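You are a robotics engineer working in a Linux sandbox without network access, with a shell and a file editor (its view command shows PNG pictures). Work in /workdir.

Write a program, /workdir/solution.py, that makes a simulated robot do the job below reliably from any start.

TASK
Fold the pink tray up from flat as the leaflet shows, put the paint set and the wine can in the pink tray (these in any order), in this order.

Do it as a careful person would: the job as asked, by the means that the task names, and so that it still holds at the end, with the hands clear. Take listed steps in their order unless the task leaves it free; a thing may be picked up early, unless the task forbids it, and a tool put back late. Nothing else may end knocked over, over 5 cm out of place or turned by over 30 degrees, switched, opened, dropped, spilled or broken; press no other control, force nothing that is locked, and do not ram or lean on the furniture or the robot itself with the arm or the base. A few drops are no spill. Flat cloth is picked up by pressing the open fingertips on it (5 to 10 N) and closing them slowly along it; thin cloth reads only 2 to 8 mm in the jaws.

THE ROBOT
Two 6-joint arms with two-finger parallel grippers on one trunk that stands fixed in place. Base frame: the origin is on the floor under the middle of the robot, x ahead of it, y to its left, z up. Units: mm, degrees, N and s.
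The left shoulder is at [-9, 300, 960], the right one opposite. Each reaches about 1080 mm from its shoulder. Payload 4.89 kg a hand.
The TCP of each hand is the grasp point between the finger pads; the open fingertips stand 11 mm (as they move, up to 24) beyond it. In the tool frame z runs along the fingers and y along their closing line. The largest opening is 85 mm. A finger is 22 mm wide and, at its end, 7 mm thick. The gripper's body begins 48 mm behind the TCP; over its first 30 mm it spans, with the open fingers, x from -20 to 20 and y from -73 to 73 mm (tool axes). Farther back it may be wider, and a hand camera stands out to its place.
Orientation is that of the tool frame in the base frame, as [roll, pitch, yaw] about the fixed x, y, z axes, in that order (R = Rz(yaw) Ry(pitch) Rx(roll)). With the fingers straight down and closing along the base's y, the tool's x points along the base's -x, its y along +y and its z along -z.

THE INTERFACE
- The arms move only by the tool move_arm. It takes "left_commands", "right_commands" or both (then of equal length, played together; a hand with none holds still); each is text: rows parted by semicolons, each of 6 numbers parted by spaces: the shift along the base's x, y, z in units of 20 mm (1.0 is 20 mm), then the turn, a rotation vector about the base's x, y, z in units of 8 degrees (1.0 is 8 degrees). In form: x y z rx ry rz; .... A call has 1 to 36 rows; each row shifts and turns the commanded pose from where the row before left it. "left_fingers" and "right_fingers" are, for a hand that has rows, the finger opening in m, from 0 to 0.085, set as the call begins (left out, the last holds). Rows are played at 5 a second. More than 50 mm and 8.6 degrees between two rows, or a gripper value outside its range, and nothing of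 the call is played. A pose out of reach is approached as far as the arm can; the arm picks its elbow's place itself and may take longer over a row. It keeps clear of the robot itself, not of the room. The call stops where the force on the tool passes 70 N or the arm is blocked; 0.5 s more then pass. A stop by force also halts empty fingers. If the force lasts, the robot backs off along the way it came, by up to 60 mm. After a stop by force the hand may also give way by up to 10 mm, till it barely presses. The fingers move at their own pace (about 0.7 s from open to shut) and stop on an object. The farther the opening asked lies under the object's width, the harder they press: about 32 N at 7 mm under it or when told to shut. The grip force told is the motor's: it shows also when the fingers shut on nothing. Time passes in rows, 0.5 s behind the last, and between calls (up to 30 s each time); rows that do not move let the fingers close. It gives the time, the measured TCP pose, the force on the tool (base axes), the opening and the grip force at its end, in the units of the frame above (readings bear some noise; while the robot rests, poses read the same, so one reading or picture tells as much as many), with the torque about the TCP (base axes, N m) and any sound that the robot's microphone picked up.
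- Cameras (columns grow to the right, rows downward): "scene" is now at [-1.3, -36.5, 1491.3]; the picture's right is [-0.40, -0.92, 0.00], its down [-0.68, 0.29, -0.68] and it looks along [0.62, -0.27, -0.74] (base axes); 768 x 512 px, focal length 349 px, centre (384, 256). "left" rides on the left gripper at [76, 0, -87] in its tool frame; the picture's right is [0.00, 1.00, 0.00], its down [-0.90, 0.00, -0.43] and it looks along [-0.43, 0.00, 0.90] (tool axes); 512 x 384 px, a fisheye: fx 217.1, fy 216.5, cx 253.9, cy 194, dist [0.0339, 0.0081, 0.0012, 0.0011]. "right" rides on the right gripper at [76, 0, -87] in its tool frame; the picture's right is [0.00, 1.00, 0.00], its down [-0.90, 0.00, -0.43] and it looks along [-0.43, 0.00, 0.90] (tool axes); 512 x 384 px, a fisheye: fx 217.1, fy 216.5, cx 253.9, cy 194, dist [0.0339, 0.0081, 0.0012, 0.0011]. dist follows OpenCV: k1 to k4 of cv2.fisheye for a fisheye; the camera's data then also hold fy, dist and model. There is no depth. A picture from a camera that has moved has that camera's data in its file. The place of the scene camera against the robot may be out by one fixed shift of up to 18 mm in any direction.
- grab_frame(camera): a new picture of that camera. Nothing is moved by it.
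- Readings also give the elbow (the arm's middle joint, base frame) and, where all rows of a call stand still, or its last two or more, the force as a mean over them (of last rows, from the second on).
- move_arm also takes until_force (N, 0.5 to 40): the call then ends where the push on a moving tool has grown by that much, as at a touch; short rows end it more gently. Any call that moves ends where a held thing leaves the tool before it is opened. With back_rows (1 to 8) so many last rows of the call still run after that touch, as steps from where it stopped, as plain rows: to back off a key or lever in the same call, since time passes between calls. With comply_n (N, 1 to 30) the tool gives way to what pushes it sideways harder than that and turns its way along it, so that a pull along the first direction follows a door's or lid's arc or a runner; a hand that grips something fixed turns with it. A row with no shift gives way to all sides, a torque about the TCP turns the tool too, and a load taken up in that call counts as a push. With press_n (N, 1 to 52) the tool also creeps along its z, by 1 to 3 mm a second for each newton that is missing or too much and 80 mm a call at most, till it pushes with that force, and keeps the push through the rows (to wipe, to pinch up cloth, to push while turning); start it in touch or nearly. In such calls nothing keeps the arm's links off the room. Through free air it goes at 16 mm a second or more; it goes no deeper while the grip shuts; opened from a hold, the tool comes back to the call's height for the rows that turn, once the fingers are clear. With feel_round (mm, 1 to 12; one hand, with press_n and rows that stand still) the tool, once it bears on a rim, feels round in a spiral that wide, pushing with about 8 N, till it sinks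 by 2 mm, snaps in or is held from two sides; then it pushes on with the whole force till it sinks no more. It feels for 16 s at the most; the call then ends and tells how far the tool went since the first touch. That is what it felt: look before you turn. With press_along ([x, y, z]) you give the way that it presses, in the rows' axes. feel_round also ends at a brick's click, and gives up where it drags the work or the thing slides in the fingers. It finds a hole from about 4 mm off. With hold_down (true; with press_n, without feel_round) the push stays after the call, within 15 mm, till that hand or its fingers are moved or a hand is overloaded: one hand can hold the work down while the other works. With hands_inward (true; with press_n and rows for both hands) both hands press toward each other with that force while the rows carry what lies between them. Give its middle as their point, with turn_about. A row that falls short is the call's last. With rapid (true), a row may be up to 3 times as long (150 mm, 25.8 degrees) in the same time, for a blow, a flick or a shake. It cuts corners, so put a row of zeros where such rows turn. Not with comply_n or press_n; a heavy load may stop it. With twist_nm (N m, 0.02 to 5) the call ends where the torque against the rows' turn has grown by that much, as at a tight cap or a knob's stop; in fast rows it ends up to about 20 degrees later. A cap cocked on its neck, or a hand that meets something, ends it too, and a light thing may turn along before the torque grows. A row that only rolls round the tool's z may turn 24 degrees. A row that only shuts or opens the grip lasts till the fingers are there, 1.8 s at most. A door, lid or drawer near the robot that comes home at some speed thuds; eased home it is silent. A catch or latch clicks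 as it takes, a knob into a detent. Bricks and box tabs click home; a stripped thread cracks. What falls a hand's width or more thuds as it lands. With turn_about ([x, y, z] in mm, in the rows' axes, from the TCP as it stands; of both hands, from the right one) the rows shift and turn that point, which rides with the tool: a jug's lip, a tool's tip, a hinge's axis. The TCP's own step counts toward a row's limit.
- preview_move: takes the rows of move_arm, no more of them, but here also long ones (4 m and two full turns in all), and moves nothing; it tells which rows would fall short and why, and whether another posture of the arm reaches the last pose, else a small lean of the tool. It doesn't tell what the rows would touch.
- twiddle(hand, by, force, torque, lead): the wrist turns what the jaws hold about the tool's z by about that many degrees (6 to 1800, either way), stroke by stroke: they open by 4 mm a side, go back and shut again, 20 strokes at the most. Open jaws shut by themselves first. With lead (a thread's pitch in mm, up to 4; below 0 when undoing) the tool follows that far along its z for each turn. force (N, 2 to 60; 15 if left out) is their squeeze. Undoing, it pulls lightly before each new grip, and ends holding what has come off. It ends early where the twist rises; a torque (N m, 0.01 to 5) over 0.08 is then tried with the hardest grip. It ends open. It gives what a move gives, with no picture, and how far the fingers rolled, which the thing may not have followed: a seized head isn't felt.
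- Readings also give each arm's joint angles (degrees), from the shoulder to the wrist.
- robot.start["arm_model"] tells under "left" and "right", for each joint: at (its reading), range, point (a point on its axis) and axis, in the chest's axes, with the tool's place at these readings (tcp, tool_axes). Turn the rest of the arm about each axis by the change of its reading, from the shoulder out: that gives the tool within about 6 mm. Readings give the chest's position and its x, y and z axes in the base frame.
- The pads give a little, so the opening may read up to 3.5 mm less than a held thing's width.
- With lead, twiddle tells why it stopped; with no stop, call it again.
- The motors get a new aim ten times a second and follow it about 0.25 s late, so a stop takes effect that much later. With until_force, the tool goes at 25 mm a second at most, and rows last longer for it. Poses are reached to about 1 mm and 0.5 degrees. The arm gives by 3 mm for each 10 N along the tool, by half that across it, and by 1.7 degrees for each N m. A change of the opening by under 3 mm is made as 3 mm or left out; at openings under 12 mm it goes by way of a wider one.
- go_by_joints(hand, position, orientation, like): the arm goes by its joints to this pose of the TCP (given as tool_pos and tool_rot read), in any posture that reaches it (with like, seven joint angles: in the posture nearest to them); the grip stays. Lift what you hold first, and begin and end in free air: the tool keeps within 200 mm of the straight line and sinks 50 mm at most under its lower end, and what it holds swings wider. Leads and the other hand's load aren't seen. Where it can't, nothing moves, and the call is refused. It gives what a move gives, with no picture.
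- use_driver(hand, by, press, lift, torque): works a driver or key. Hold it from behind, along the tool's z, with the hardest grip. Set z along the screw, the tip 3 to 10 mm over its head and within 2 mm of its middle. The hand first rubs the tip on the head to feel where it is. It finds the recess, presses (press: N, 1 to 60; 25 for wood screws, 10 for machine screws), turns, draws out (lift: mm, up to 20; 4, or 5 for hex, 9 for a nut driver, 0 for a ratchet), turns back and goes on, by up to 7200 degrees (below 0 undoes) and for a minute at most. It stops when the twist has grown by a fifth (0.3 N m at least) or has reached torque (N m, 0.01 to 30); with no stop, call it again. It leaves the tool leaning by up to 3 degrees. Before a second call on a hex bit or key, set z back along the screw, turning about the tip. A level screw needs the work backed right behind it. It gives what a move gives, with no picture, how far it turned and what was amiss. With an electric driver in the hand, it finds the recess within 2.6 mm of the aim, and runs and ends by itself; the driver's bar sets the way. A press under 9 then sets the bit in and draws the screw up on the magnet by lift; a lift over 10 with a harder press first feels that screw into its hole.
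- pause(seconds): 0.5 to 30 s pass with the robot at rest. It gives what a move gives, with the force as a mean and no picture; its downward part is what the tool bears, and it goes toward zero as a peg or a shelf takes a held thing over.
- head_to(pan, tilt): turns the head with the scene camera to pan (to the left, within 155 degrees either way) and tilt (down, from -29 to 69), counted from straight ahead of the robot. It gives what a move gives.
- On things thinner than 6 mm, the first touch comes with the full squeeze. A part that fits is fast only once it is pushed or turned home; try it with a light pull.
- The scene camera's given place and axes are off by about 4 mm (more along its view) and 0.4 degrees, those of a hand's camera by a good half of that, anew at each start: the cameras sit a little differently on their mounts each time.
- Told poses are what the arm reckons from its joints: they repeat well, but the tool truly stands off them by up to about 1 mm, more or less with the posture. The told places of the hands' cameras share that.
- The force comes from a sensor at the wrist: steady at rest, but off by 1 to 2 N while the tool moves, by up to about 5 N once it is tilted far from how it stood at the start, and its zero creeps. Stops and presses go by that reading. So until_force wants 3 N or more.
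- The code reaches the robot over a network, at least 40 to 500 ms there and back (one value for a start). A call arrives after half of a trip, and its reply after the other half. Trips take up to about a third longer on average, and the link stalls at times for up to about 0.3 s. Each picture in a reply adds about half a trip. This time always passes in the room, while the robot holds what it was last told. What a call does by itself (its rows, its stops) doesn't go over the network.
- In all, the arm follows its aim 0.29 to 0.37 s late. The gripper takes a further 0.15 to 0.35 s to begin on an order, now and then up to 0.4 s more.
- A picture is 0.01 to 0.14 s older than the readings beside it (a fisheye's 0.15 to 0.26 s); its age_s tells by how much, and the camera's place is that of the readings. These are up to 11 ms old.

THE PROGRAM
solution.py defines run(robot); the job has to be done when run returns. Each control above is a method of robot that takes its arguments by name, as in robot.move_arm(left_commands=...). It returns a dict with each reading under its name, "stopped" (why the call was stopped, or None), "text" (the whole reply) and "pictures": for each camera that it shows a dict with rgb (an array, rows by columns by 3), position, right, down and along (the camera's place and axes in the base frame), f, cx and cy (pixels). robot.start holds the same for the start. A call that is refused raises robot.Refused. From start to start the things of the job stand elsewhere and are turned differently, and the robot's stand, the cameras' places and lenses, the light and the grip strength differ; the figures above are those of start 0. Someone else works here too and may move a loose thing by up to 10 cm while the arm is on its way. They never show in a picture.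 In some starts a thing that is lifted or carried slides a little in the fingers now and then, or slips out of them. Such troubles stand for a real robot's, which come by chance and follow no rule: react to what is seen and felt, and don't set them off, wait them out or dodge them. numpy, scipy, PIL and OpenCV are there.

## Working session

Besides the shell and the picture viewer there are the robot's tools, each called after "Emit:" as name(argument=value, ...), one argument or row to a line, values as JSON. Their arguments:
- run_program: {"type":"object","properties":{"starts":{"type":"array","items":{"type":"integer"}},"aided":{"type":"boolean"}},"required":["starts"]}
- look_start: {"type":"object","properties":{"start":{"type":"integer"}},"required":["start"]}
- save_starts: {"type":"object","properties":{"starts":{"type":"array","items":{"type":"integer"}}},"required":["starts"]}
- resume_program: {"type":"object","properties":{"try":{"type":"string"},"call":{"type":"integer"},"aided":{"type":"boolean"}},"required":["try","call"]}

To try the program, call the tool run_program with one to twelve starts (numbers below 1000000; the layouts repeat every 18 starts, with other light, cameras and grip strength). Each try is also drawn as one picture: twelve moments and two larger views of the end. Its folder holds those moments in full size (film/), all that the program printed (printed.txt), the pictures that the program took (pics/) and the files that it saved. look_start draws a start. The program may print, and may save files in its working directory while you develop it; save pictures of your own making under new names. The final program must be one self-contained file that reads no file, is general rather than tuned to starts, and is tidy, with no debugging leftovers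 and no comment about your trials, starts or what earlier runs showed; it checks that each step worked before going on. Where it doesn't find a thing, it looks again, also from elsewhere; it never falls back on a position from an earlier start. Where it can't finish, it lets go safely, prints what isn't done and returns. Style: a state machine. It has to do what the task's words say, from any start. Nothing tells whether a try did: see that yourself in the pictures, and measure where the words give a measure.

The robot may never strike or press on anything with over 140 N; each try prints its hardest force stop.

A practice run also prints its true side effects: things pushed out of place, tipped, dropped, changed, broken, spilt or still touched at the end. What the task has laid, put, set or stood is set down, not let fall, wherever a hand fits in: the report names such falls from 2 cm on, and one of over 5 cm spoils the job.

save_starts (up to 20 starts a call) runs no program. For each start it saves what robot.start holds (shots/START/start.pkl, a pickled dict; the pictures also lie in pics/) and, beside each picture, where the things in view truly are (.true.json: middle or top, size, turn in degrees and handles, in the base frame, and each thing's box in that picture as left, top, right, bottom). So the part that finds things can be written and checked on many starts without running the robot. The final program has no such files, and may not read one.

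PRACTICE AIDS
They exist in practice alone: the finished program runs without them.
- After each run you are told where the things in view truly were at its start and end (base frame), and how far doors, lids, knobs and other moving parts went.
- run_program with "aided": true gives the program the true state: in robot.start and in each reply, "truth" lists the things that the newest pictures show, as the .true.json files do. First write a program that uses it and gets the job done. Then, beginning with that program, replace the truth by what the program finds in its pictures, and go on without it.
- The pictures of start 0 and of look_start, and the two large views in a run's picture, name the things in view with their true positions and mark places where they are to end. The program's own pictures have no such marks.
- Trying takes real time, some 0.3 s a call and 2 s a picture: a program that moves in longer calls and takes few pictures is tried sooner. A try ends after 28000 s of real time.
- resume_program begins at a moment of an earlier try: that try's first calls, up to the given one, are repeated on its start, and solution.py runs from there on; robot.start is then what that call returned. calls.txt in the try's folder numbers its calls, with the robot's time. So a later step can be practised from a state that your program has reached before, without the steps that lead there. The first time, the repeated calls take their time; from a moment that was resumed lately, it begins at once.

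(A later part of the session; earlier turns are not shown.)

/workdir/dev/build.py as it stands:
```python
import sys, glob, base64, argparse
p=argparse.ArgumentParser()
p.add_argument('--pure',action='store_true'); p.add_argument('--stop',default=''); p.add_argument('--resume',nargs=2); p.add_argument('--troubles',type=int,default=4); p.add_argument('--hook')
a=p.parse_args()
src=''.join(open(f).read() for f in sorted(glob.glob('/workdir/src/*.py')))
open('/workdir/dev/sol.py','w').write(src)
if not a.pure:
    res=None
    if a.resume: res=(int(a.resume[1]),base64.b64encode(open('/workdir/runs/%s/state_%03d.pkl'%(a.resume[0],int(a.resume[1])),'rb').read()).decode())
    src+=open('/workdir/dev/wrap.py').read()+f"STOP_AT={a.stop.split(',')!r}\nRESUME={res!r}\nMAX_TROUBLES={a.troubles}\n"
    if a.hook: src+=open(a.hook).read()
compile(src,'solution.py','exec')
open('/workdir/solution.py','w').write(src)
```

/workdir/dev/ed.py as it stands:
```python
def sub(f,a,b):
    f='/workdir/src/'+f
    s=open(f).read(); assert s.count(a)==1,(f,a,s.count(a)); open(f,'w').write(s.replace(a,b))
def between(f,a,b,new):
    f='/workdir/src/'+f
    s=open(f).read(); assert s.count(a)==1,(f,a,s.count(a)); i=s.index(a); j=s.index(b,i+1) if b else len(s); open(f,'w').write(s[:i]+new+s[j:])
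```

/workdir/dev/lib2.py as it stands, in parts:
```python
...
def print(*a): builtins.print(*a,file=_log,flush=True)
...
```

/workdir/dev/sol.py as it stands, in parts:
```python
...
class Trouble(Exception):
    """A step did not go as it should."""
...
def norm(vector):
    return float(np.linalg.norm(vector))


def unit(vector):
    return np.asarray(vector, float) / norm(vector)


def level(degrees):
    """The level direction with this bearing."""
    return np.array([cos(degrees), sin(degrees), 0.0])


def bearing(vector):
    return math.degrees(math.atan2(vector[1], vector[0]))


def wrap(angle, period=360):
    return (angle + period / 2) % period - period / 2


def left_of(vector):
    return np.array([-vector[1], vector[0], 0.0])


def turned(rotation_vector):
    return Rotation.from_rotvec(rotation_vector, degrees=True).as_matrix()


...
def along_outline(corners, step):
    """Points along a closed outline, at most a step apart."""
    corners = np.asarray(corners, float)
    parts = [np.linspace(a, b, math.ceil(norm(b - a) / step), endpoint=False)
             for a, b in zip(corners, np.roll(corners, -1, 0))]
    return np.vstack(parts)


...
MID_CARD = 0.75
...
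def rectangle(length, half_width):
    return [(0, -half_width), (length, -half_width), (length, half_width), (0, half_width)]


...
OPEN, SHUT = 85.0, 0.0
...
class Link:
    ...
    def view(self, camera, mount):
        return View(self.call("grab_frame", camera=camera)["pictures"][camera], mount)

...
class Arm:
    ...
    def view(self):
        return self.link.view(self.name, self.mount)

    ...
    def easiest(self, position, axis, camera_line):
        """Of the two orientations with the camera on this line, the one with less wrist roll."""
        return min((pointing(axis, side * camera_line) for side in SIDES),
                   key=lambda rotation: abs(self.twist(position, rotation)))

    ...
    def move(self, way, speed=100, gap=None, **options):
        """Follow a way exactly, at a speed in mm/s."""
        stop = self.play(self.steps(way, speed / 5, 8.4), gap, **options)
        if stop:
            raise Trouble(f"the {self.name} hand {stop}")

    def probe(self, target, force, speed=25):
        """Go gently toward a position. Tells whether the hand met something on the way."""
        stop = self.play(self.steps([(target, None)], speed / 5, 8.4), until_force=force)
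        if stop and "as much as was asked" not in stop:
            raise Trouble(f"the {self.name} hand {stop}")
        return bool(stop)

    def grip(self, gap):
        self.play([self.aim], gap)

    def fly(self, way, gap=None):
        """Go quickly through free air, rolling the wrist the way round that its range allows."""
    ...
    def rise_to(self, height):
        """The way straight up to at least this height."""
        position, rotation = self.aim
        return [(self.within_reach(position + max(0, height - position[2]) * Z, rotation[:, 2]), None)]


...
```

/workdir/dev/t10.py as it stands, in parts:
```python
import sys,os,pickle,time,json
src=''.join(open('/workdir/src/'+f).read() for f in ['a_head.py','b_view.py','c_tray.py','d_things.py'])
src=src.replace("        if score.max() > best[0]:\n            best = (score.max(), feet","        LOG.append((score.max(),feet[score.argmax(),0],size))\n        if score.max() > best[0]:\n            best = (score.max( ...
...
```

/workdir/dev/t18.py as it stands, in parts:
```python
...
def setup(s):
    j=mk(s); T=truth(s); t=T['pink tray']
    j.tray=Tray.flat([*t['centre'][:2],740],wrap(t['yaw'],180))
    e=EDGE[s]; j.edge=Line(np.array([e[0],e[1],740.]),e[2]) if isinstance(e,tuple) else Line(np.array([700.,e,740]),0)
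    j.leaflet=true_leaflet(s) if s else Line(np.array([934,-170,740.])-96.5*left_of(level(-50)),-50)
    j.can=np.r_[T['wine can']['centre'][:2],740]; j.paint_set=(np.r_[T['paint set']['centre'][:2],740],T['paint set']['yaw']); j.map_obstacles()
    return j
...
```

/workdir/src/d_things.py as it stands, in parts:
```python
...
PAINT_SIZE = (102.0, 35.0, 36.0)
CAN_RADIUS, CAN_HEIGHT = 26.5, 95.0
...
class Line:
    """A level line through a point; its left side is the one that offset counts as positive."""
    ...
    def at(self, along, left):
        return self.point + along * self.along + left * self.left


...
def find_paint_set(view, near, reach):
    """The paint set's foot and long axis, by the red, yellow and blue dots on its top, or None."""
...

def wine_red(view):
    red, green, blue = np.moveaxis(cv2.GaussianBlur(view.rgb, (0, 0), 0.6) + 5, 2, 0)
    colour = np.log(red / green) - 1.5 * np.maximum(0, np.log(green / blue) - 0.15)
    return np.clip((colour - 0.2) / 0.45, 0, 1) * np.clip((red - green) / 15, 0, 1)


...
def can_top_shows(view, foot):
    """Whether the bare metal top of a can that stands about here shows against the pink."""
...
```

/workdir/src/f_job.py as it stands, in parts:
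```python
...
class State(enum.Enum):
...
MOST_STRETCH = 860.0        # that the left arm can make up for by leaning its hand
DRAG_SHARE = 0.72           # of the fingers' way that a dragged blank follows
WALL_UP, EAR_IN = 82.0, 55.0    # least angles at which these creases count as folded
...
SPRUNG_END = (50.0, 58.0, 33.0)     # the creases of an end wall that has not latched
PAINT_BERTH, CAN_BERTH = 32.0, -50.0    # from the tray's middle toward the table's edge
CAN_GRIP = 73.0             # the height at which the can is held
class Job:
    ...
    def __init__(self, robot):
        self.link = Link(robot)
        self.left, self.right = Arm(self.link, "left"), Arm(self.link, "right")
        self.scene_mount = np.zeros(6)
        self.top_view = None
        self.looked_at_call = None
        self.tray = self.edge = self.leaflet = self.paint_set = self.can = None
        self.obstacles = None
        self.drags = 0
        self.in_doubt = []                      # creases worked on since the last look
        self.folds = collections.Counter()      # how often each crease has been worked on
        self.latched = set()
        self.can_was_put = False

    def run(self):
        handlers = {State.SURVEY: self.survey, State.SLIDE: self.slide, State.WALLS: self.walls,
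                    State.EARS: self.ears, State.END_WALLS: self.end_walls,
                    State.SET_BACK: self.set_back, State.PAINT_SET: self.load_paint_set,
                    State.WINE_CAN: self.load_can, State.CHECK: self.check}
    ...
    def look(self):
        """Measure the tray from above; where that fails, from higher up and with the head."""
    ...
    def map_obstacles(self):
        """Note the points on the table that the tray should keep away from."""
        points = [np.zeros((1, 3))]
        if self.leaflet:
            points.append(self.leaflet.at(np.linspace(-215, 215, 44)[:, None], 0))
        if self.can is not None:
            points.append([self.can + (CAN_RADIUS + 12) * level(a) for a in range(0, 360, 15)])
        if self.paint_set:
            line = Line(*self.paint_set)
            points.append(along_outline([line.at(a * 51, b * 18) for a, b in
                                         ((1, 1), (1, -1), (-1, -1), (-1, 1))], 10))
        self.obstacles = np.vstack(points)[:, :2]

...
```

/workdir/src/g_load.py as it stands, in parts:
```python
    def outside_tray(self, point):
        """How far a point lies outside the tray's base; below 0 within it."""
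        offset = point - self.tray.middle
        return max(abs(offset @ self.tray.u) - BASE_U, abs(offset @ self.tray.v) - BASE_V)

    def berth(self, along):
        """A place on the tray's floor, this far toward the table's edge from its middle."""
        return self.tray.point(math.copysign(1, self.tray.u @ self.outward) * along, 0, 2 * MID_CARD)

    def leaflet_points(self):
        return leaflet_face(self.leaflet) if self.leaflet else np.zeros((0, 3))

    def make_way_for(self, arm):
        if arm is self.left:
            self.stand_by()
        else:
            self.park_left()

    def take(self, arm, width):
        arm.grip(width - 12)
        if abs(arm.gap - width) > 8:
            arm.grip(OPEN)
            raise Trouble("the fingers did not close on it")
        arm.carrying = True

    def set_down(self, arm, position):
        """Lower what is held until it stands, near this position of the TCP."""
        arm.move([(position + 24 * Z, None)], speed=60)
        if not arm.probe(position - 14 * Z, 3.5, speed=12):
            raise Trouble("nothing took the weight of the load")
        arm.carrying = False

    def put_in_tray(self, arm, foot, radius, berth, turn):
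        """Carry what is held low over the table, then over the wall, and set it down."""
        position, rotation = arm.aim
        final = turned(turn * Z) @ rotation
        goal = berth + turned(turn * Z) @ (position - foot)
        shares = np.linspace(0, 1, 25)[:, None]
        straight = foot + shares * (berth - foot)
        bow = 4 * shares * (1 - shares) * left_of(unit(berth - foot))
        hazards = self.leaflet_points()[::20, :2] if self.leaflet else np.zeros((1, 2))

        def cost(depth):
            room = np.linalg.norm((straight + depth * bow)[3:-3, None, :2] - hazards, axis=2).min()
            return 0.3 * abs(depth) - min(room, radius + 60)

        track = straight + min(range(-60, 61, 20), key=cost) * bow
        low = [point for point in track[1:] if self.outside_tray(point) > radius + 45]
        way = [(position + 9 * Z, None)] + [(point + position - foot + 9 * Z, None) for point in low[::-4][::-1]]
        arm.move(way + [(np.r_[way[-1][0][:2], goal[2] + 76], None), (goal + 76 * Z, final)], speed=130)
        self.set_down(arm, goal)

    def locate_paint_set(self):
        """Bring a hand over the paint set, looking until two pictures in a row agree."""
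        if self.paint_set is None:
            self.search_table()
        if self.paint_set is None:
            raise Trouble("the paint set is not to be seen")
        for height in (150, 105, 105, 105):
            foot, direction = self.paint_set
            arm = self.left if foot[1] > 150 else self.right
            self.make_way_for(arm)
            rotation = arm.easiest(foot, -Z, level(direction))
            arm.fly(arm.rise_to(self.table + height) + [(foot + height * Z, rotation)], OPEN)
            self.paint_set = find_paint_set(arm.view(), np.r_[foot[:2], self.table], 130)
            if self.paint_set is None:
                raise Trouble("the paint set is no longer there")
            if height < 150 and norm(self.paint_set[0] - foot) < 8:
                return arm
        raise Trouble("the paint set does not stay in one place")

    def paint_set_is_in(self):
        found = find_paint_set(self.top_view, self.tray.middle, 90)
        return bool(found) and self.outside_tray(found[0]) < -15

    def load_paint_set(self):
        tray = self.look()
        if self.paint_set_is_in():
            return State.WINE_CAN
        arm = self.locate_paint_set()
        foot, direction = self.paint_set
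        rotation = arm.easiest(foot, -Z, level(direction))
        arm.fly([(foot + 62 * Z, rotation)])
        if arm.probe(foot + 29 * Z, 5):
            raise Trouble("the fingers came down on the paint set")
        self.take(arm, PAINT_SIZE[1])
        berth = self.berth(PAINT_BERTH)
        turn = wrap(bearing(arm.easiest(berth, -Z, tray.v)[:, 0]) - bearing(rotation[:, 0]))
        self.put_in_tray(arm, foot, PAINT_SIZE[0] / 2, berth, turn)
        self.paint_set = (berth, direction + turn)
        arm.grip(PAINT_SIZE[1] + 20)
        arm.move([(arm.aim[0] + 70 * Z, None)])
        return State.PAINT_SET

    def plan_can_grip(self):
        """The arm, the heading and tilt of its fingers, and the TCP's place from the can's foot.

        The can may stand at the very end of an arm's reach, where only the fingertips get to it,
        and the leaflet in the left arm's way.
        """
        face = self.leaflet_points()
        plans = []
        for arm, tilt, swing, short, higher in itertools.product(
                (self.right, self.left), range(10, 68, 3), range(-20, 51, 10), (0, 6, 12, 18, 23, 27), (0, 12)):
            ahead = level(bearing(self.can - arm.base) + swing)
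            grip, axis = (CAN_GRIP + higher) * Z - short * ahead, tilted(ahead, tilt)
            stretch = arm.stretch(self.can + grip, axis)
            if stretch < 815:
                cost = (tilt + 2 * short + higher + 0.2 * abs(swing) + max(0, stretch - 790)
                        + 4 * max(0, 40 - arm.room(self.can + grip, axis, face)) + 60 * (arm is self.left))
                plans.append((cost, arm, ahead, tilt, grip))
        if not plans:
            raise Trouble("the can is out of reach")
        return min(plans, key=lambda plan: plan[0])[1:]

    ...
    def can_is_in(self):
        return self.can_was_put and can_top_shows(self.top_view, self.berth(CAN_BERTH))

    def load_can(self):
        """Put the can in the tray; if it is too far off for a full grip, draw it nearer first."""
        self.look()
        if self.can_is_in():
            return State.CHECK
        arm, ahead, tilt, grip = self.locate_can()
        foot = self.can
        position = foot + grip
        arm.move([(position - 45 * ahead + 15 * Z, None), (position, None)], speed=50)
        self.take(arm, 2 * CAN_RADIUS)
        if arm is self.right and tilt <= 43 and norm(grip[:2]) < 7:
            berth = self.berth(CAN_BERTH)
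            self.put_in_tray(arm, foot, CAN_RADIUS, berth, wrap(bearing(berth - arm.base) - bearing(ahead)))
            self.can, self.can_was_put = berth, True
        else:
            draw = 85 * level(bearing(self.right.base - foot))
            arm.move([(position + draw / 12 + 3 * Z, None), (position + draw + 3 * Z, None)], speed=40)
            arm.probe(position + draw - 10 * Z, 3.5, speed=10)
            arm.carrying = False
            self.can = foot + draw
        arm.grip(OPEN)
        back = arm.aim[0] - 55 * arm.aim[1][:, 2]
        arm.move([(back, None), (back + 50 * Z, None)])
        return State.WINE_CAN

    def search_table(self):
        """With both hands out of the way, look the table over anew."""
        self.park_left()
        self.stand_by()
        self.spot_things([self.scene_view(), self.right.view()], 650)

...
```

```bash
cd /workdir/dev && cat > /tmp/e.py <<'E'
from ed import *
sub('f_job.py','DRAG_SHARE = 0.72 ','DRAG_SHARE = 0.6  ')
sub('f_job.py','PAINT_BERTH, CAN_BERTH = 32.0, -50.0    # from the tray\'s middle toward the table\'s edge','PAINT_BERTH = 32.0          # from the tray\'s middle toward the table\'s edge\nLOW_CARRY, HIGH_CARRY = 9.0, 76.0       # the height of a load over the table, and over the wall')
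sub('f_job.py','self.can_was_put = False','self.can_berth = None                   # where the can was put, in the tray\'s axes')
sub('f_job.py','''            line = Line(*self.paint_set)
            points.append(along_outline([line.at(a * 51, b * 18) for a, b in
                                         ((1, 1), (1, -1), (-1, -1), (-1, 1))], 10))
''','''            points.append(paint_set_outline(*self.paint_set))
''')
sub('d_things.py','''def wine_red(view):''','''def paint_set_outline(foot, direction):
    line = Line(foot, direction)
    return along_outline([line.at(along - PAINT_SIZE[0] / 2, left)
                          for along, left in rectangle(PAINT_SIZE[0], PAINT_SIZE[1] / 2)], 10)


def wine_red(view):''')
between('g_load.py','    def berth(self, along):','    def leaflet_points','''    def on_floor(self, u, v):
        return self.tray.point(u, v, 2 * MID_CARD)

    def free_berth(self):
        """The spot on the tray's floor that is farthest from its walls and from the paint set."""
        taken = paint_set_outline(*self.paint_set)

        def room(spot):
            point = self.on_floor(*spot)
            return min(-self.outside_tray(point) - 5, np.linalg.norm((taken - point)[:, :2], axis=1).min())

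        return max(itertools.product(range(-75, 76, 5), sorted(range(-40, 41, 5), key=abs)), key=room)

''')
between('g_load.py','    def set_down(self, arm, position):','    def locate_paint_set','''    def set_down(self, arm, position):
        """Lower what is held until it stands, near this position of the TCP."""
        if not arm.probe(position - 14 * Z, 3.5, speed=12):
            raise Trouble("nothing took the weight of the load")
        arm.carrying = False

    def put_in_tray(self, arm, foot, radius, berth, turn):
        """Carry what is held low over the table, then over the wall, and set it down.

        If it meets something on the way down, it goes back to the table beside the tray.
        """
        position, rotation = arm.aim
        final = turned(turn * Z) @ rotation
        goal = berth + turned(turn * Z) @ (position - foot)
        shares = np.linspace(0, 1, 25)[:, None]
        straight = foot + shares * (berth - foot)
        bow = 4 * shares * (1 - shares) * left_of(unit(berth - foot))
        hazards = self.leaflet_points()[::20, :2] if self.leaflet else np.zeros((1, 2))

        def cost(depth):
            room = np.linalg.norm((straight + depth * bow)[3:-3, None, :2] - hazards, axis=2).min()
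            return 0.3 * abs(depth) - min(room, radius + 60)

        track = straight + min(range(-60, 61, 20), key=cost) * bow
        low = [foot] + [point for point in track[1:] if self.outside_tray(point) > radius + 45][::-4][::-1]
        low = [point + position - foot for point in low]
        beside = (np.r_[low[-1][:2], goal[2] + HIGH_CARRY], rotation)
        above = (goal + HIGH_CARRY * Z, final)
        arm.move([(point + LOW_CARRY * Z, None) for point in low] + [beside, above], speed=130)
        if arm.probe(goal + 26 * Z, 5):
            arm.move([above, beside, (low[-1] + 26 * Z, None)], speed=80)
            self.set_down(arm, low[-1])
            raise Trouble("its place in the tray is not free")
        self.set_down(arm, goal)

''')
between('g_load.py','    def locate_paint_set(self):','    def plan_can_grip','''    def locate_paint_set(self):
        """Bring a hand over the paint set, looking until two pictures in a row agree."""
        if self.paint_set is None:
            self.search_table()
        if self.paint_set is None:
            raise Trouble("the paint set is not to be seen")
        for height in (150, 105, 105, 105):
            foot, direction = self.paint_set
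            arm = self.left if foot[1] > 150 else self.right
            self.make_way_for(arm)
            rotation = arm.easiest(foot, -Z, level(direction))
            arm.fly(arm.rise_to(self.table + height) + [(foot + height * Z, rotation)], OPEN)
            self.paint_set = find_paint_set(arm.view(), np.r_[foot[:2], self.table], 130)
            if self.paint_set is None:
                raise Trouble("the paint set is no longer there")
            if height < 150 and norm(self.paint_set[0] - foot) < 8:
                return arm
        raise Trouble("the paint set does not stay in one place")

    def paint_set_is_in(self):
        found = find_paint_set(self.top_view, self.tray.middle, 90)
        if found and self.outside_tray(found[0]) < -15:
            self.paint_set = found
            return True
        return False

    def load_paint_set(self):
        tray = self.look()
        if self.paint_set_is_in():
            return State.WINE_CAN
        arm = self.locate_paint_set()
        foot, direction = self.paint_set
        rotation = arm.easiest(foot, -Z, level(direction))
        arm.fly([(foot + 62 * Z, rotation)])
        if arm.probe(foot + 29 * Z, 5):
            raise Trouble("the fingers came down on the paint set")
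        self.take(arm, PAINT_SIZE[1])
        berth = self.on_floor(math.copysign(PAINT_BERTH, tray.u @ self.outward), 0)
        turn = wrap(bearing(arm.easiest(berth, -Z, tray.v)[:, 0]) - bearing(rotation[:, 0]))
        self.paint_set = None
        self.put_in_tray(arm, foot, PAINT_SIZE[0] / 2, berth, turn)
        self.paint_set = (berth, direction + turn)
        arm.grip(PAINT_SIZE[1] + 20)
        arm.move([(arm.aim[0] + 70 * Z, None)])
        return State.PAINT_SET

''')
sub('g_load.py','return self.can_was_put and can_top_shows(self.top_view, self.berth(CAN_BERTH))','return bool(self.can_berth) and can_top_shows(self.top_view, self.on_floor(*self.can_berth))')
between('g_load.py','        if arm is self.right and tilt <= 43','        arm.grip(OPEN)\n        back','''        self.can = None
        if arm is self.right and tilt <= 43 and norm(grip[:2]) < 7:
            spot = self.free_berth()
            berth = self.on_floor(*spot)
            self.put_in_tray(arm, foot, CAN_RADIUS, berth, wrap(bearing(berth - arm.base) - bearing(ahead)))
            self.can, self.can_berth = berth, spot
        else:
            draw = 85 * level(bearing(self.right.base - foot))
            arm.move([(position + draw / 12 + 3 * Z, None), (position + draw + 3 * Z, None)], speed=40)
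            self.set_down(arm, position + draw)
            self.can = foot + draw
''')
E
PYTHONPATH=. python /tmp/e.py; cd .. && python dev/build.py && cd dev && python - <<'E'
from t18 import *
j=setup(5); j.paint_set=(j.on_floor(32,0),j.tray.state[3]+90); print(j.free_berth())
j.paint_set=(j.on_floor(0,10),j.tray.state[3]+20); print(j.free_berth())
E
cd ..
```

```text
(-45, 0)
(65, -25)
```

Emit:
run_program(
  starts=[72,74,75,76,78,80,81,82,83,84,87,89],
  aided=true,
)

```text
start 72: the program ran to its end; ended at 159 s after 76 calls; force stops 0; side effects: kit tray is still touched; picture: runs/033_start72/film.png
truly, at the start (base frame, mm): pink tray middle [683.0, -288.0, 741.0], turned 122.0 degrees; paint set middle [457.0, -98.0, 758.0], turned -148.0 degrees; pink tray inside top [679.0, -291.0, 742.0], turned 122.0 degrees; wine can middle [930.0, -568.0, 787.0], turned 149.0 degrees; pink tray right inner wall middle [579.0, -125.0, 741.0], turned to -0.0 degrees (shut 90.0, open 0.0); pink tray right wall top middle [594.0, -149.0, 741.0], turned to -0.0 degrees (shut 90.0, open 0.0); pink tray right outer wall middle [609.0, -173.0, 741.0], turned to 0.0 degrees (shut 90.0, open 0.0); pink tray right front ear middle [688.0, -119.0, 741.0], turned to -0.0 degrees (shut 90.0, open 0.0); pink tray right back ear middle [527.0, -221.0, 741.0], turned to -0.0 degrees (shut 90.0, open 0.0); pink tray back wall middle [601.0, -340.0, 741.0], turned to -0.0 degrees (shut 90.0, open 0.0); pink tray left back ear middle [677.0, -458.0, 741.0], turned to -0.0 degrees (shut 90.0, open 0.0); pink tray front wall middle [765.0, -236.0, 741.0], turned to -0.0 degrees (shut 90.0, open 0.0); pink tray left outer wall middle [756.0, -404.0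, 741.0], turned to 0.0 degrees (shut 90.0, open 0.0); pink tray left wall top middle [771.0, -428.0, 741.0], turned to -0.0 degrees (shut 90.0, open 0.0); leaflet middle [934.0, -170.0, 873.0], turned -50.0 degrees; pink tray left inner wall middle [786.0, -451.0, 741.0], turned to -0.0 degrees (shut 90.0, open 0.0)
truly, at the end (base frame, mm): pink tray middle [539.0, -377.0, 741.0], turned 122.0 degrees; paint set middle [457.0, -98.0, 758.0], turned -148.0 degrees; pink tray inside top [536.0, -379.0, 742.0], turned 122.0 degrees; wine can middle [930.0, -568.0, 787.0], turned 149.0 degrees; pink tray front wall middle [622.0, -325.0, 741.0], turned to 0.1 degrees (shut 90.0, open 0.0); pink tray back wall middle [457.0, -429.0, 741.0], turned to 0.0 degrees (shut 90.0, open 0.0); pink tray right outer wall middle [466.0, -261.0, 741.0], turned to 0.0 degrees (shut 90.0, open 0.0); pink tray left outer wall middle [613.0, -493.0, 741.0], turned to 0.0 degrees (shut 90.0, open 0.0); pink tray right front ear middle [545.0, -208.0, 741.0], turned to 0.1 degrees (shut 90.0, open 0.0); pink tray left front ear middle [695.0, -444.0, 741.0], turned to 0.1 degrees (shut 90.0, open 0.0); pink tray right wall top middle [451.0, -237.0, 741.0], turned to 0.0 degrees (shut 90.0, open 0.0); pink tray left wall top middle [628.0, -517.0, 741.0], turned to 0.0 degrees (shut 90.0, open 0.0); pink tray right back ear middle [384.0, -310.0, 741.0], turned to 0.0 degrees (shut 90.0, open 0.0); pink tray left back ear middle [533.0, -546.0, 741.0], turned to 0.0 degrees (shut 90.0, open 0.0); pink tray right inner wall middle [436.0, -214.0, 741.0], turned to 0.0 degrees (shut 90.0, open 0.0); pink tray left inner wall middle [643.0, -540.0, 741.0], turned to 0.0 degrees (shut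 90.0, open 0.0)
truly, parts that move: pink tray right inner wall turns from 90 (shut) to 0 (open) degrees: -0 at the start, -0 to -0 on the way, 0 at the end; pink tray right wall top turns from 90 (shut) to 0 (open) degrees: -0 at the start, -0 to -0 on the way, 0 at the end; pink tray right outer wall turns from 90 (shut) to 0 (open) degrees: 0 at the start, 0 to 0 on the way, 0 at the end; pink tray right front ear turns from 90 (shut) to 0 (open) degrees: -0 at the start, -0 to 0.1 on the way, 0.1 at the end; pink tray right back ear turns from 90 (shut) to 0 (open) degrees: -0 at the start, -0 to -0 on the way, 0 at the end; pink tray back wall turns from 90 (shut) to 0 (open) degrees: -0 at the start, -0 to -0 on the way, 0 at the end; pink tray left back ear turns from 90 (shut) to 0 (open) degrees: -0 at the start, -0 to -0 on the way, 0 at the end; pink tray front wall turns from 90 (shut) to 0 (open) degrees: -0 at the start, -0.1 to 0.1 on the way, 0.1 at the end
While trying to fold up the long walls: the right hand did not get to its place.
While trying to fold up the long walls: the right hand did not get to its place.
While trying to fold up the long walls: the right hand did not get to its place.
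While trying to fold up the long walls: the right hand did not get to its place.

start 74: the program ran to its end; ended at 562 s after 242 calls; force stops 0; side effects: none; picture: runs/033_start74/film.png
truly, at the start (base frame, mm): pink tray middle [657.0, -210.0, 741.0], turned -31.0 degrees; paint set middle [380.0, -258.0, 758.0], turned 45.0 degrees; pink tray inside top [659.0, -207.0, 742.0], turned -31.0 degrees; wine can middle [980.0, -186.0, 787.0], turned -60.0 degrees; leaflet middle [590.0, 170.0, 873.0], turned 8.0 degrees; pink tray left back ear middle [587.0, -56.0, 741.0], turned to 0.0 degrees (shut 90.0, open 0.0); pink tray left inner wall middle [492.0, -110.0, 741.0], turned to 0.0 degrees (shut 90.0, open 0.0); pink tray left wall top middle [516.0, -124.0, 741.0], turned to 0.0 degrees (shut 90.0, open 0.0); pink tray left outer wall middle [540.0, -139.0, 741.0], turned to 0.0 degrees (shut 90.0, open 0.0); pink tray back wall middle [708.0, -127.0, 741.0], turned to 0.0 degrees (shut 90.0, open 0.0); pink tray right front ear middle [727.0, -365.0, 741.0], turned to 0.0 degrees (shut 90.0, open 0.0); pink tray front wall middle [607.0, -293.0, 741.0], turned to 0.0 degrees (shut 90.0, open 0.0); pink tray left front ear middle [488.0, -219.0, 741.0], turned to 0.0 degrees (shut 90.0, open 0.0)
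truly, at the end (base frame, mm): pink tray middle [676.0, -210.0, 741.0], turned -89.0 degrees; paint set middle [679.0, -242.0, 760.0], turned 1.0 degrees; pink tray inside top [680.0, -210.0, 742.0], turned -89.0 degrees; wine can middle [680.0, -165.0, 789.0], turned -52.0 degrees; pink tray right wall top middle [677.0, -319.0, 793.0], turned to 88.7 degrees (shut 90.0, open 0.0); pink tray right outer wall middle [677.0, -321.0, 767.0], turned to 89.5 degrees (shut 90.0, open 0.0); pink tray right inner wall middle [677.0, -316.0, 767.0], turned to 90.5 degrees (shut 90.0, open 0.0); pink tray right front ear middle [638.0, -319.0, 766.0], turned to 89.6 degrees (shut 90.0, open 0.0); pink tray right back ear middle [717.0, -318.0, 766.0], turned to 89.6 degrees (shut 90.0, open 0.0); pink tray front wall middle [605.0, -211.0, 767.0], turned to 89.3 degrees (shut 90.0, open 0.0); pink tray back wall middle [747.0, -209.0, 767.0], turned to 89.8 degrees (shut 90.0, open 0.0); leaflet middle [590.0, 170.0, 873.0], turned 8.0 degrees; pink tray left wall top middle [674.0, -101.0, 793.0], turned to 88.6 degrees (shut 90.0, open 0.0); pink tray left inner wall middle [675.0, -104.0, 767.0], turned to 90.6 degrees (shut 90.0, open 0.0); pink tray left outer wall middle [674.0, -99.0, 767.0], turned to 89.5 degrees (shut 90.0, open 0.0); pink tray left front ear middle [635.0, -102.0, 766.0], turned to 89.6 degrees (shut 90.0, open 0.0)
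truly, parts that move: pink tray left back ear turns from 90 (shut) to 0 (open) degrees: 0 at the start, -27.7 to 144.8 on the way, 89.6 at the end; pink tray left inner wall turns from 90 (shut) to 0 (open) degrees: 0 at the start, 0 to 105.8 on the way, 90.6 at the end; pink tray left wall top turns from 90 (shut) to 0 (open) degrees: 0 at the start, 0 to 104.1 on the way, 88.6 at the end; pink tray left outer wall turns from 90 (shut) to 0 (open) degrees: 0 at the start, -0.7 to 90.5 on the way, 89.5 at the end; pink tray back wall turns from 90 (shut) to 0 (open) degrees: 0 at the start, 0 to 149.9 on the way, 89.8 at the end; pink tray right front ear turns from 90 (shut) to 0 (open) degrees: 0 at the start, -27.7 to 143.1 on the way, 89.6 at the end; pink tray front wall turns from 90 (shut) to 0 (open) degrees: 0 at the start, 0 to 150.1 on the way, 89.3 at the end; pink tray left front ear turns from 90 (shut) to 0 (open) degrees: 0 at the start, -27.7 to 143 on the way, 89.6 at the end
The tray is folded and loaded.

start 75: the program ran to its end; ended at 564 s after 243 calls; force stops 0; side effects: none; picture: runs/033_start75/film.png
truly, at the start (base frame, mm): pink tray middle [691.0, 52.0, 741.0], turned -170.0 degrees; paint set middle [321.0, 7.0, 758.0], turned -48.0 degrees; pink tray inside top [691.0, 48.0, 742.0], turned -170.0 degrees; wine can middle [1030.0, 123.0, 787.0], turned 111.0 degrees; leaflet middle [662.0, 384.0, 873.0], turned -10.0 degrees; pink tray right front ear middle [537.0, 123.0, 741.0], turned to -0.0 degrees (shut 90.0, open 0.0); pink tray front wall middle [674.0, 148.0, 741.0], turned to -0.0 degrees (shut 90.0, open 0.0); pink tray right back ear middle [569.0, -66.0, 741.0], turned to -0.0 degrees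 (shut 90.0, open 0.0); pink tray right outer wall middle [556.0, 29.0, 741.0], turned to 0.0 degrees (shut 90.0, open 0.0); pink tray right wall top middle [528.0, 24.0, 741.0], turned to -0.0 degrees (shut 90.0, open 0.0); pink tray right inner wall middle [500.0, 20.0, 741.0], turned to -0.0 degrees (shut 90.0, open 0.0); pink tray left front ear middle [813.0, 170.0, 741.0], turned to -0.0 degrees (shut 90.0, open 0.0); pink tray back wall middle [707.0, -44.0, 741.0], turned to -0.0 degrees (shut 90.0, open 0.0)
truly, at the end (base frame, mm): pink tray middle [704.0, -10.0, 741.0], turned -90.0 degrees; paint set middle [705.0, -43.0, 760.0], turned -180.0 degrees; pink tray inside top [708.0, -10.0, 742.0], turned -90.0 degrees; wine can middle [704.0, 35.0, 789.0], turned 116.0 degrees; pink tray right wall top middle [704.0, -119.0, 793.0], turned to 88.7 degrees (shut 90.0, open 0.0); pink tray right outer wall middle [704.0, -121.0, 767.0], turned to 89.5 degrees (shut 90.0, open 0.0); pink tray right inner wall middle [704.0, -116.0, 767.0], turned to 90.5 degrees (shut 90.0, open 0.0); pink tray front wall middle [633.0, -10.0, 767.0], turned to 90.2 degrees (shut 90.0, open 0.0); pink tray back wall middle [775.0, -10.0, 767.0], turned to 89.3 degrees (shut 90.0, open 0.0); leaflet middle [662.0, 384.0, 873.0], turned -10.0 degrees; pink tray left wall top middle [703.0, 99.0, 793.0], turned to 88.5 degrees (shut 90.0, open 0.0); pink tray left inner wall middle [703.0, 96.0, 767.0], turned to 90.7 degrees (shut 90.0, open 0.0); pink tray left outer wall middle [703.0, 101.0, 767.0], turned to 89.5 degrees (shut 90.0, open 0.0); pink tray left back ear middle [743.0, 99.0, 766.0], turned to 89.6 degrees (shut 90.0, open 0.0); pink tray left front ear middle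 [664.0, 98.0, 765.0], turned to 89.6 degrees (shut 90.0, open 0.0)
truly, parts that move: pink tray right front ear turns from 90 (shut) to 0 (open) degrees: -0 at the start, -27.7 to 145.5 on the way, 89.6 at the end; pink tray front wall turns from 90 (shut) to 0 (open) degrees: -0 at the start, -0.1 to 150 on the way, 90.2 at the end; pink tray right back ear turns from 90 (shut) to 0 (open) degrees: -0 at the start, -27.7 to 144.3 on the way, 89.6 at the end; pink tray right outer wall turns from 90 (shut) to 0 (open) degrees: 0 at the start, -2 to 90.5 on the way, 89.5 at the end; pink tray right wall top turns from 90 (shut) to 0 (open) degrees: -0 at the start, -0 to 104.1 on the way, 88.7 at the end; pink tray right inner wall turns from 90 (shut) to 0 (open) degrees: -0 at the start, -0 to 105.8 on the way, 90.5 at the end; pink tray left front ear turns from 90 (shut) to 0 (open) degrees: -0 at the start, -27.7 to 142.5 on the way, 89.6 at the end; pink tray back wall turns from 90 (shut) to 0 (open) degrees: -0 at the start, -0 to 149.9 on the way, 89.3 at the end
The tray is folded and loaded.

start 76: the program ran to its end; ended at 559 s after 253 calls; force stops 0; side effects: none; picture: runs/033_start76/film.png
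truly, at the start (base frame, mm): pink tray middle [696.0, -11.0, 741.0], turned 163.0 degrees; paint set middle [368.0, -4.0, 758.0], turned 134.0 degrees; pink tray inside top [694.0, -15.0, 742.0], turned 163.0 degrees; wine can middle [999.0, 54.0, 787.0], turned 112.0 degrees; leaflet middle [674.0, 272.0, 873.0], turned -2.0 degrees; pink tray right front ear middle [589.0, 121.0, 741.0], turned to -0.0 degrees (shut 90.0, open 0.0); pink tray right wall top middle [537.0, 37.0, 741.0], turned to -0.0 degrees (shut 90.0, open 0.0); pink tray right outer wall middle [564.0, 29.0, 741.0], turned to 0.0 degrees (shut 90.0, open 0.0); pink tray right inner wall middle [511.0, 45.0, 741.0], turned to -0.0 degrees (shut 90.0, open 0.0); pink tray front wall middle [723.0, 82.0, 741.0], turned to -0.0 degrees (shut 90.0, open 0.0); pink tray back wall middle [668.0, -104.0, 741.0], turned to -0.0 degrees (shut 90.0, open 0.0); pink tray right back ear middle [534.0, -62.0, 741.0], turned to -0.0 degrees (shut 90.0, open 0.0); pink tray left back ear middle [802.0, -142.0, 741.0], turned to -0.0 degrees (shut 90.0, open 0.0); pink tray left front ear middle [857.0, 41.0, 741.0], turned to -0.0 degrees (shut 90.0, open 0.0)
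truly, at the end (base frame, mm): pink tray middle [668.0, -61.0, 741.0], turned 90.0 degrees; paint set middle [669.0, -93.0, 760.0], turned 180.0 degrees; pink tray inside top [664.0, -61.0, 742.0], turned 90.0 degrees; wine can middle [668.0, -17.0, 789.0], turned 118.0 degrees; pink tray left wall top middle [669.0, -170.0, 793.0], turned to 88.8 degrees (shut 90.0, open 0.0); pink tray left outer wall middle [669.0, -172.0, 767.0], turned to 89.5 degrees (shut 90.0, open 0.0); pink tray left inner wall middle [669.0, -167.0, 767.0], turned to 90.4 degrees (shut 90.0, open 0.0); pink tray left back ear middle [629.0, -170.0, 766.0], turned to 89.6 degrees (shut 90.0, open 0.0); pink tray left front ear middle [708.0, -170.0, 766.0], turned to 89.6 degrees (shut 90.0, open 0.0); pink tray back wall middle [597.0, -61.0, 767.0], turned to 89.8 degrees (shut 90.0, open 0.0); pink tray front wall middle [740.0, -61.0, 767.0], turned to 89.3 degrees (shut 90.0, open 0.0); leaflet middle [674.0, 272.0, 873.0], turned -2.0 degrees; pink tray right wall top middle [668.0, 48.0, 793.0], turned to 89.1 degrees (shut 90.0, open 0.0); pink tray right inner wall middle [668.0, 45.0, 767.0], turned to 90.1 degrees (shut 90.0, open 0.0); pink tray right outer wall middle [668.0, 50.0, 767.0], turned to 89.5 degrees (shut 90.0, open 0.0); pink tray right back ear middle [629.0, 47.0, 766.0], turned to 89.6 degrees (shut 90.0, open 0.0)
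truly, parts that move: pink tray right front ear turns from 90 (shut) to 0 (open) degrees: -0 at the start, -27.7 to 151.3 on the way, 89.6 at the end; pink tray right wall top turns from 90 (shut) to 0 (open) degrees: -0 at the start, -0 to 100.5 on the way, 89.1 at the end; pink tray right outer wall turns from 90 (shut) to 0 (open) degrees: 0 at the start, -0.7 to 90.5 on the way, 89.5 at the end; pink tray right inner wall turns from 90 (shut) to 0 (open) degrees: -0 at the start, -0 to 105.5 on the way, 90.1 at the end; pink tray front wall turns from 90 (shut) to 0 (open) degrees: -0 at the start, -0.1 to 150 on the way, 89.3 at the end; pink tray back wall turns from 90 (shut) to 0 (open) degrees: -0 at the start, -0 to 149.9 on the way, 89.8 at the end; pink tray right back ear turns from 90 (shut) to 0 (open) degrees: -0 at the start, -27.7 to 141.8 on the way, 89.6 at the end; pink tray left back ear turns from 90 (shut) to 0 (open) degrees: -0 at the start, -27.7 to 148.3 on the way, 89.6 at the end
While trying to put the paint set in the tray: the fingers did not close on it.
The tray is folded and loaded.

start 78: the program ran to its end; ended at 546 s after 242 calls; force stops 0; side effects: none; picture: runs/033_start78/film.png
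truly, at the start (base frame, mm): pink tray middle [746.0, -159.0, 741.0], turned 33.0 degrees; paint set middle [391.0, -169.0, 758.0], turned 42.0 degrees; pink tray inside top [744.0, -156.0, 742.0], turned 33.0 degrees; wine can middle [1006.0, -242.0, 787.0], turned -49.0 degrees; leaflet middle [626.0, 177.0, 873.0], turned -14.0 degrees; pink tray left inner wall middle [585.0, -266.0, 741.0], turned to 0.0 degrees (shut 90.0, open 0.0); pink tray left wall top middle [608.0, -250.0, 741.0], turned to 0.0 degrees (shut 90.0, open 0.0); pink tray left outer wall middle [632.0, -235.0, 741.0], turned to 0.0 degrees (shut 90.0, open 0.0); pink tray left front ear middle [682.0, -316.0, 741.0], turned to 0.0 degrees (shut 90.0, open 0.0); pink tray left back ear middle [577.0, -157.0, 741.0], turned to 0.0 degrees (shut 90.0, open 0.0); pink tray back wall middle [693.0, -78.0, 741.0], turned to 0.0 degrees (shut 90.0, open 0.0); pink tray right back ear middle [811.0, -2.0, 741.0], turned to 0.0 degrees (shut 90.0, open 0.0)
truly, at the end (base frame, mm): pink tray middle [673.0, -211.0, 741.0], turned 90.0 degrees; paint set middle [676.0, -243.0, 760.0], turned 1.0 degrees; pink tray inside top [669.0, -211.0, 742.0], turned 90.0 degrees; wine can middle [668.0, -166.0, 789.0], turned -37.0 degrees; pink tray left wall top middle [673.0, -319.0, 793.0], turned to 88.7 degrees (shut 90.0, open 0.0); pink tray left outer wall middle [673.0, -322.0, 767.0], turned to 89.5 degrees (shut 90.0, open 0.0); pink tray left inner wall middle [673.0, -317.0, 767.0], turned to 90.5 degrees (shut 90.0, open 0.0); pink tray left front ear middle [713.0, -319.0, 766.0], turned to 89.6 degrees (shut 90.0, open 0.0); pink tray left back ear middle [634.0, -319.0, 766.0], turned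 to 89.6 degrees (shut 90.0, open 0.0); pink tray front wall middle [744.0, -211.0, 767.0], turned to 89.5 degrees (shut 90.0, open 0.0); pink tray back wall middle [602.0, -211.0, 767.0], turned to 89.3 degrees (shut 90.0, open 0.0); pink tray right wall top middle [673.0, -102.0, 793.0], turned to 88.8 degrees (shut 90.0, open 0.0); leaflet middle [626.0, 177.0, 873.0], turned -14.0 degrees; pink tray right inner wall middle [673.0, -105.0, 767.0], turned to 90.4 degrees (shut 90.0, open 0.0); pink tray right outer wall middle [673.0, -100.0, 767.0], turned to 89.5 degrees (shut 90.0, open 0.0); pink tray right front ear middle [712.0, -102.0, 766.0], turned to 89.6 degrees (shut 90.0, open 0.0)
truly, parts that move: pink tray left inner wall turns from 90 (shut) to 0 (open) degrees: 0 at the start, 0 to 106.4 on the way, 90.5 at the end; pink tray left wall top turns from 90 (shut) to 0 (open) degrees: 0 at the start, 0 to 104.2 on the way, 88.7 at the end; pink tray left outer wall turns from 90 (shut) to 0 (open) degrees: 0 at the start, -2 to 90.5 on the way, 89.5 at the end; pink tray left front ear turns from 90 (shut) to 0 (open) degrees: 0 at the start, -27.7 to 143.1 on the way, 89.6 at the end; pink tray left back ear turns from 90 (shut) to 0 (open) degrees: 0 at the start, -27.7 to 145.7 on the way, 89.6 at the end; pink tray back wall turns from 90 (shut) to 0 (open) degrees: 0 at the start, -0.1 to 149.6 on the way, 89.3 at the end; pink tray right back ear turns from 90 (shut) to 0 (open) degrees: 0 at the start, -27.7 to 147.5 on the way, 89.6 at the end; pink tray front wall turns from 90 (shut) to 0 (open) degrees: 0 at the start, 0 to 149.7 on the way, 89.5 at the end
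The tray is folded and loaded.

start 80: the program ran to its end; ended at 665 s after 275 calls; force stops 0; side effects: none; picture: runs/033_start80/film.png
truly, at the start (base frame, mm): pink tray middle [762.0, 10.0, 741.0], turned 27.0 degrees; paint set middle [417.0, -28.0, 758.0], turned -59.0 degrees; pink tray inside top [761.0, 13.0, 742.0], turned 27.0 degrees; wine can middle [1033.0, 124.0, 787.0], turned -49.0 degrees; leaflet middle [593.0, 283.0, 873.0], turned 9.0 degrees; pink tray left front ear middle [680.0, -138.0, 741.0], turned to -0.0 degrees (shut 90.0, open 0.0); pink tray left inner wall middle [590.0, -77.0, 741.0], turned to -0.0 degrees (shut 90.0, open 0.0); pink tray left wall top middle [615.0, -64.0, 741.0], turned to -0.0 degrees (shut 90.0, open 0.0); pink tray left outer wall middle [640.0, -51.0, 741.0], turned to 0.0 degrees (shut 90.0, open 0.0); pink tray left back ear middle [594.0, 33.0, 741.0], turned to -0.0 degrees (shut 90.0, open 0.0); pink tray front wall middle [806.0, -77.0, 741.0], turned to -0.0 degrees (shut 90.0, open 0.0); pink tray back wall middle [719.0, 97.0, 741.0], turned to -0.0 degrees (shut 90.0, open 0.0); pink tray right back ear middle [845.0, 158.0, 741.0], turned to -0.0 degrees (shut 90.0, open 0.0)
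truly, at the end (base frame, mm): pink tray middle [802.0, -13.0, 741.0], turned 90.0 degrees; paint set middle [806.0, -46.0, 760.0], turned 180.0 degrees; pink tray inside top [798.0, -13.0, 742.0], turned 90.0 degrees; wine can middle [798.0, 30.0, 789.0], turned -48.0 degrees; pink tray left wall top middle [802.0, -122.0, 793.0], turned to 88.6 degrees (shut 90.0, open 0.0); pink tray left outer wall middle [802.0, -124.0, 767.0], turned to 89.5 degrees (shut 90.0, open 0.0); pink tray left inner wall middle [802.0, -119.0, 767.0], turned to 90.6 degrees (shut 90.0, open 0.0); pink tray front wall middle [874.0, -13.0, 767.0], turned to 89.3 degrees (shut 90.0, open 0.0); pink tray back wall middle [731.0, -12.0, 767.0], turned to 90.0 degrees (shut 90.0, open 0.0); leaflet middle [593.0, 283.0, 873.0], turned 9.0 degrees; pink tray right wall top middle [803.0, 96.0, 793.0], turned to 88.6 degrees (shut 90.0, open 0.0); pink tray right inner wall middle [803.0, 93.0, 767.0], turned to 90.6 degrees (shut 90.0, open 0.0); pink tray right outer wall middle [803.0, 98.0, 767.0], turned to 89.5 degrees (shut 90.0, open 0.0); pink tray right front ear middle [842.0, 96.0, 766.0], turned to 89.6 degrees (shut 90.0, open 0.0); pink tray right back ear middle [763.0, 96.0, 765.0], turned to 89.6 degrees (shut 90.0, open 0.0)
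truly, parts that move: pink tray left front ear turns from 90 (shut) to 0 (open) degrees: -0 at the start, -27.4 to 141.2 on the way, 89.6 at the end; pink tray left inner wall turns from 90 (shut) to 0 (open) degrees: -0 at the start, -0 to 108 on the way, 90.6 at the end; pink tray left wall top turns from 90 (shut) to 0 (open) degrees: -0 at the start, -0 to 104 on the way, 88.6 at the end; pink tray left outer wall turns from 90 (shut) to 0 (open) degrees: 0 at the start, -1.2 to 90.5 on the way, 89.5 at the end; pink tray left back ear turns from 90 (shut) to 0 (open) degrees: -0 at the start, -25.4 to 148.7 on the way, 89.6 at the end; pink tray front wall turns from 90 (shut) to 0 (open) degrees: -0 at the start, -0 to 148.9 on the way, 89.3 at the end; pink tray back wall turns from 90 (shut) to 0 (open) degrees: -0 at the start, -0.1 to 148.2 on the way, 90 at the end; pink tray right back ear turns from 90 (shut) to 0 (open) degrees: -0 at the start, -25.4 to 139.6 on the way, 89.6 at the end
The tray is folded and loaded.

start 81: the program ran to its end; ended at 560 s after 234 calls; force stops 0; side effects: none; picture: runs/033_start81/film.png
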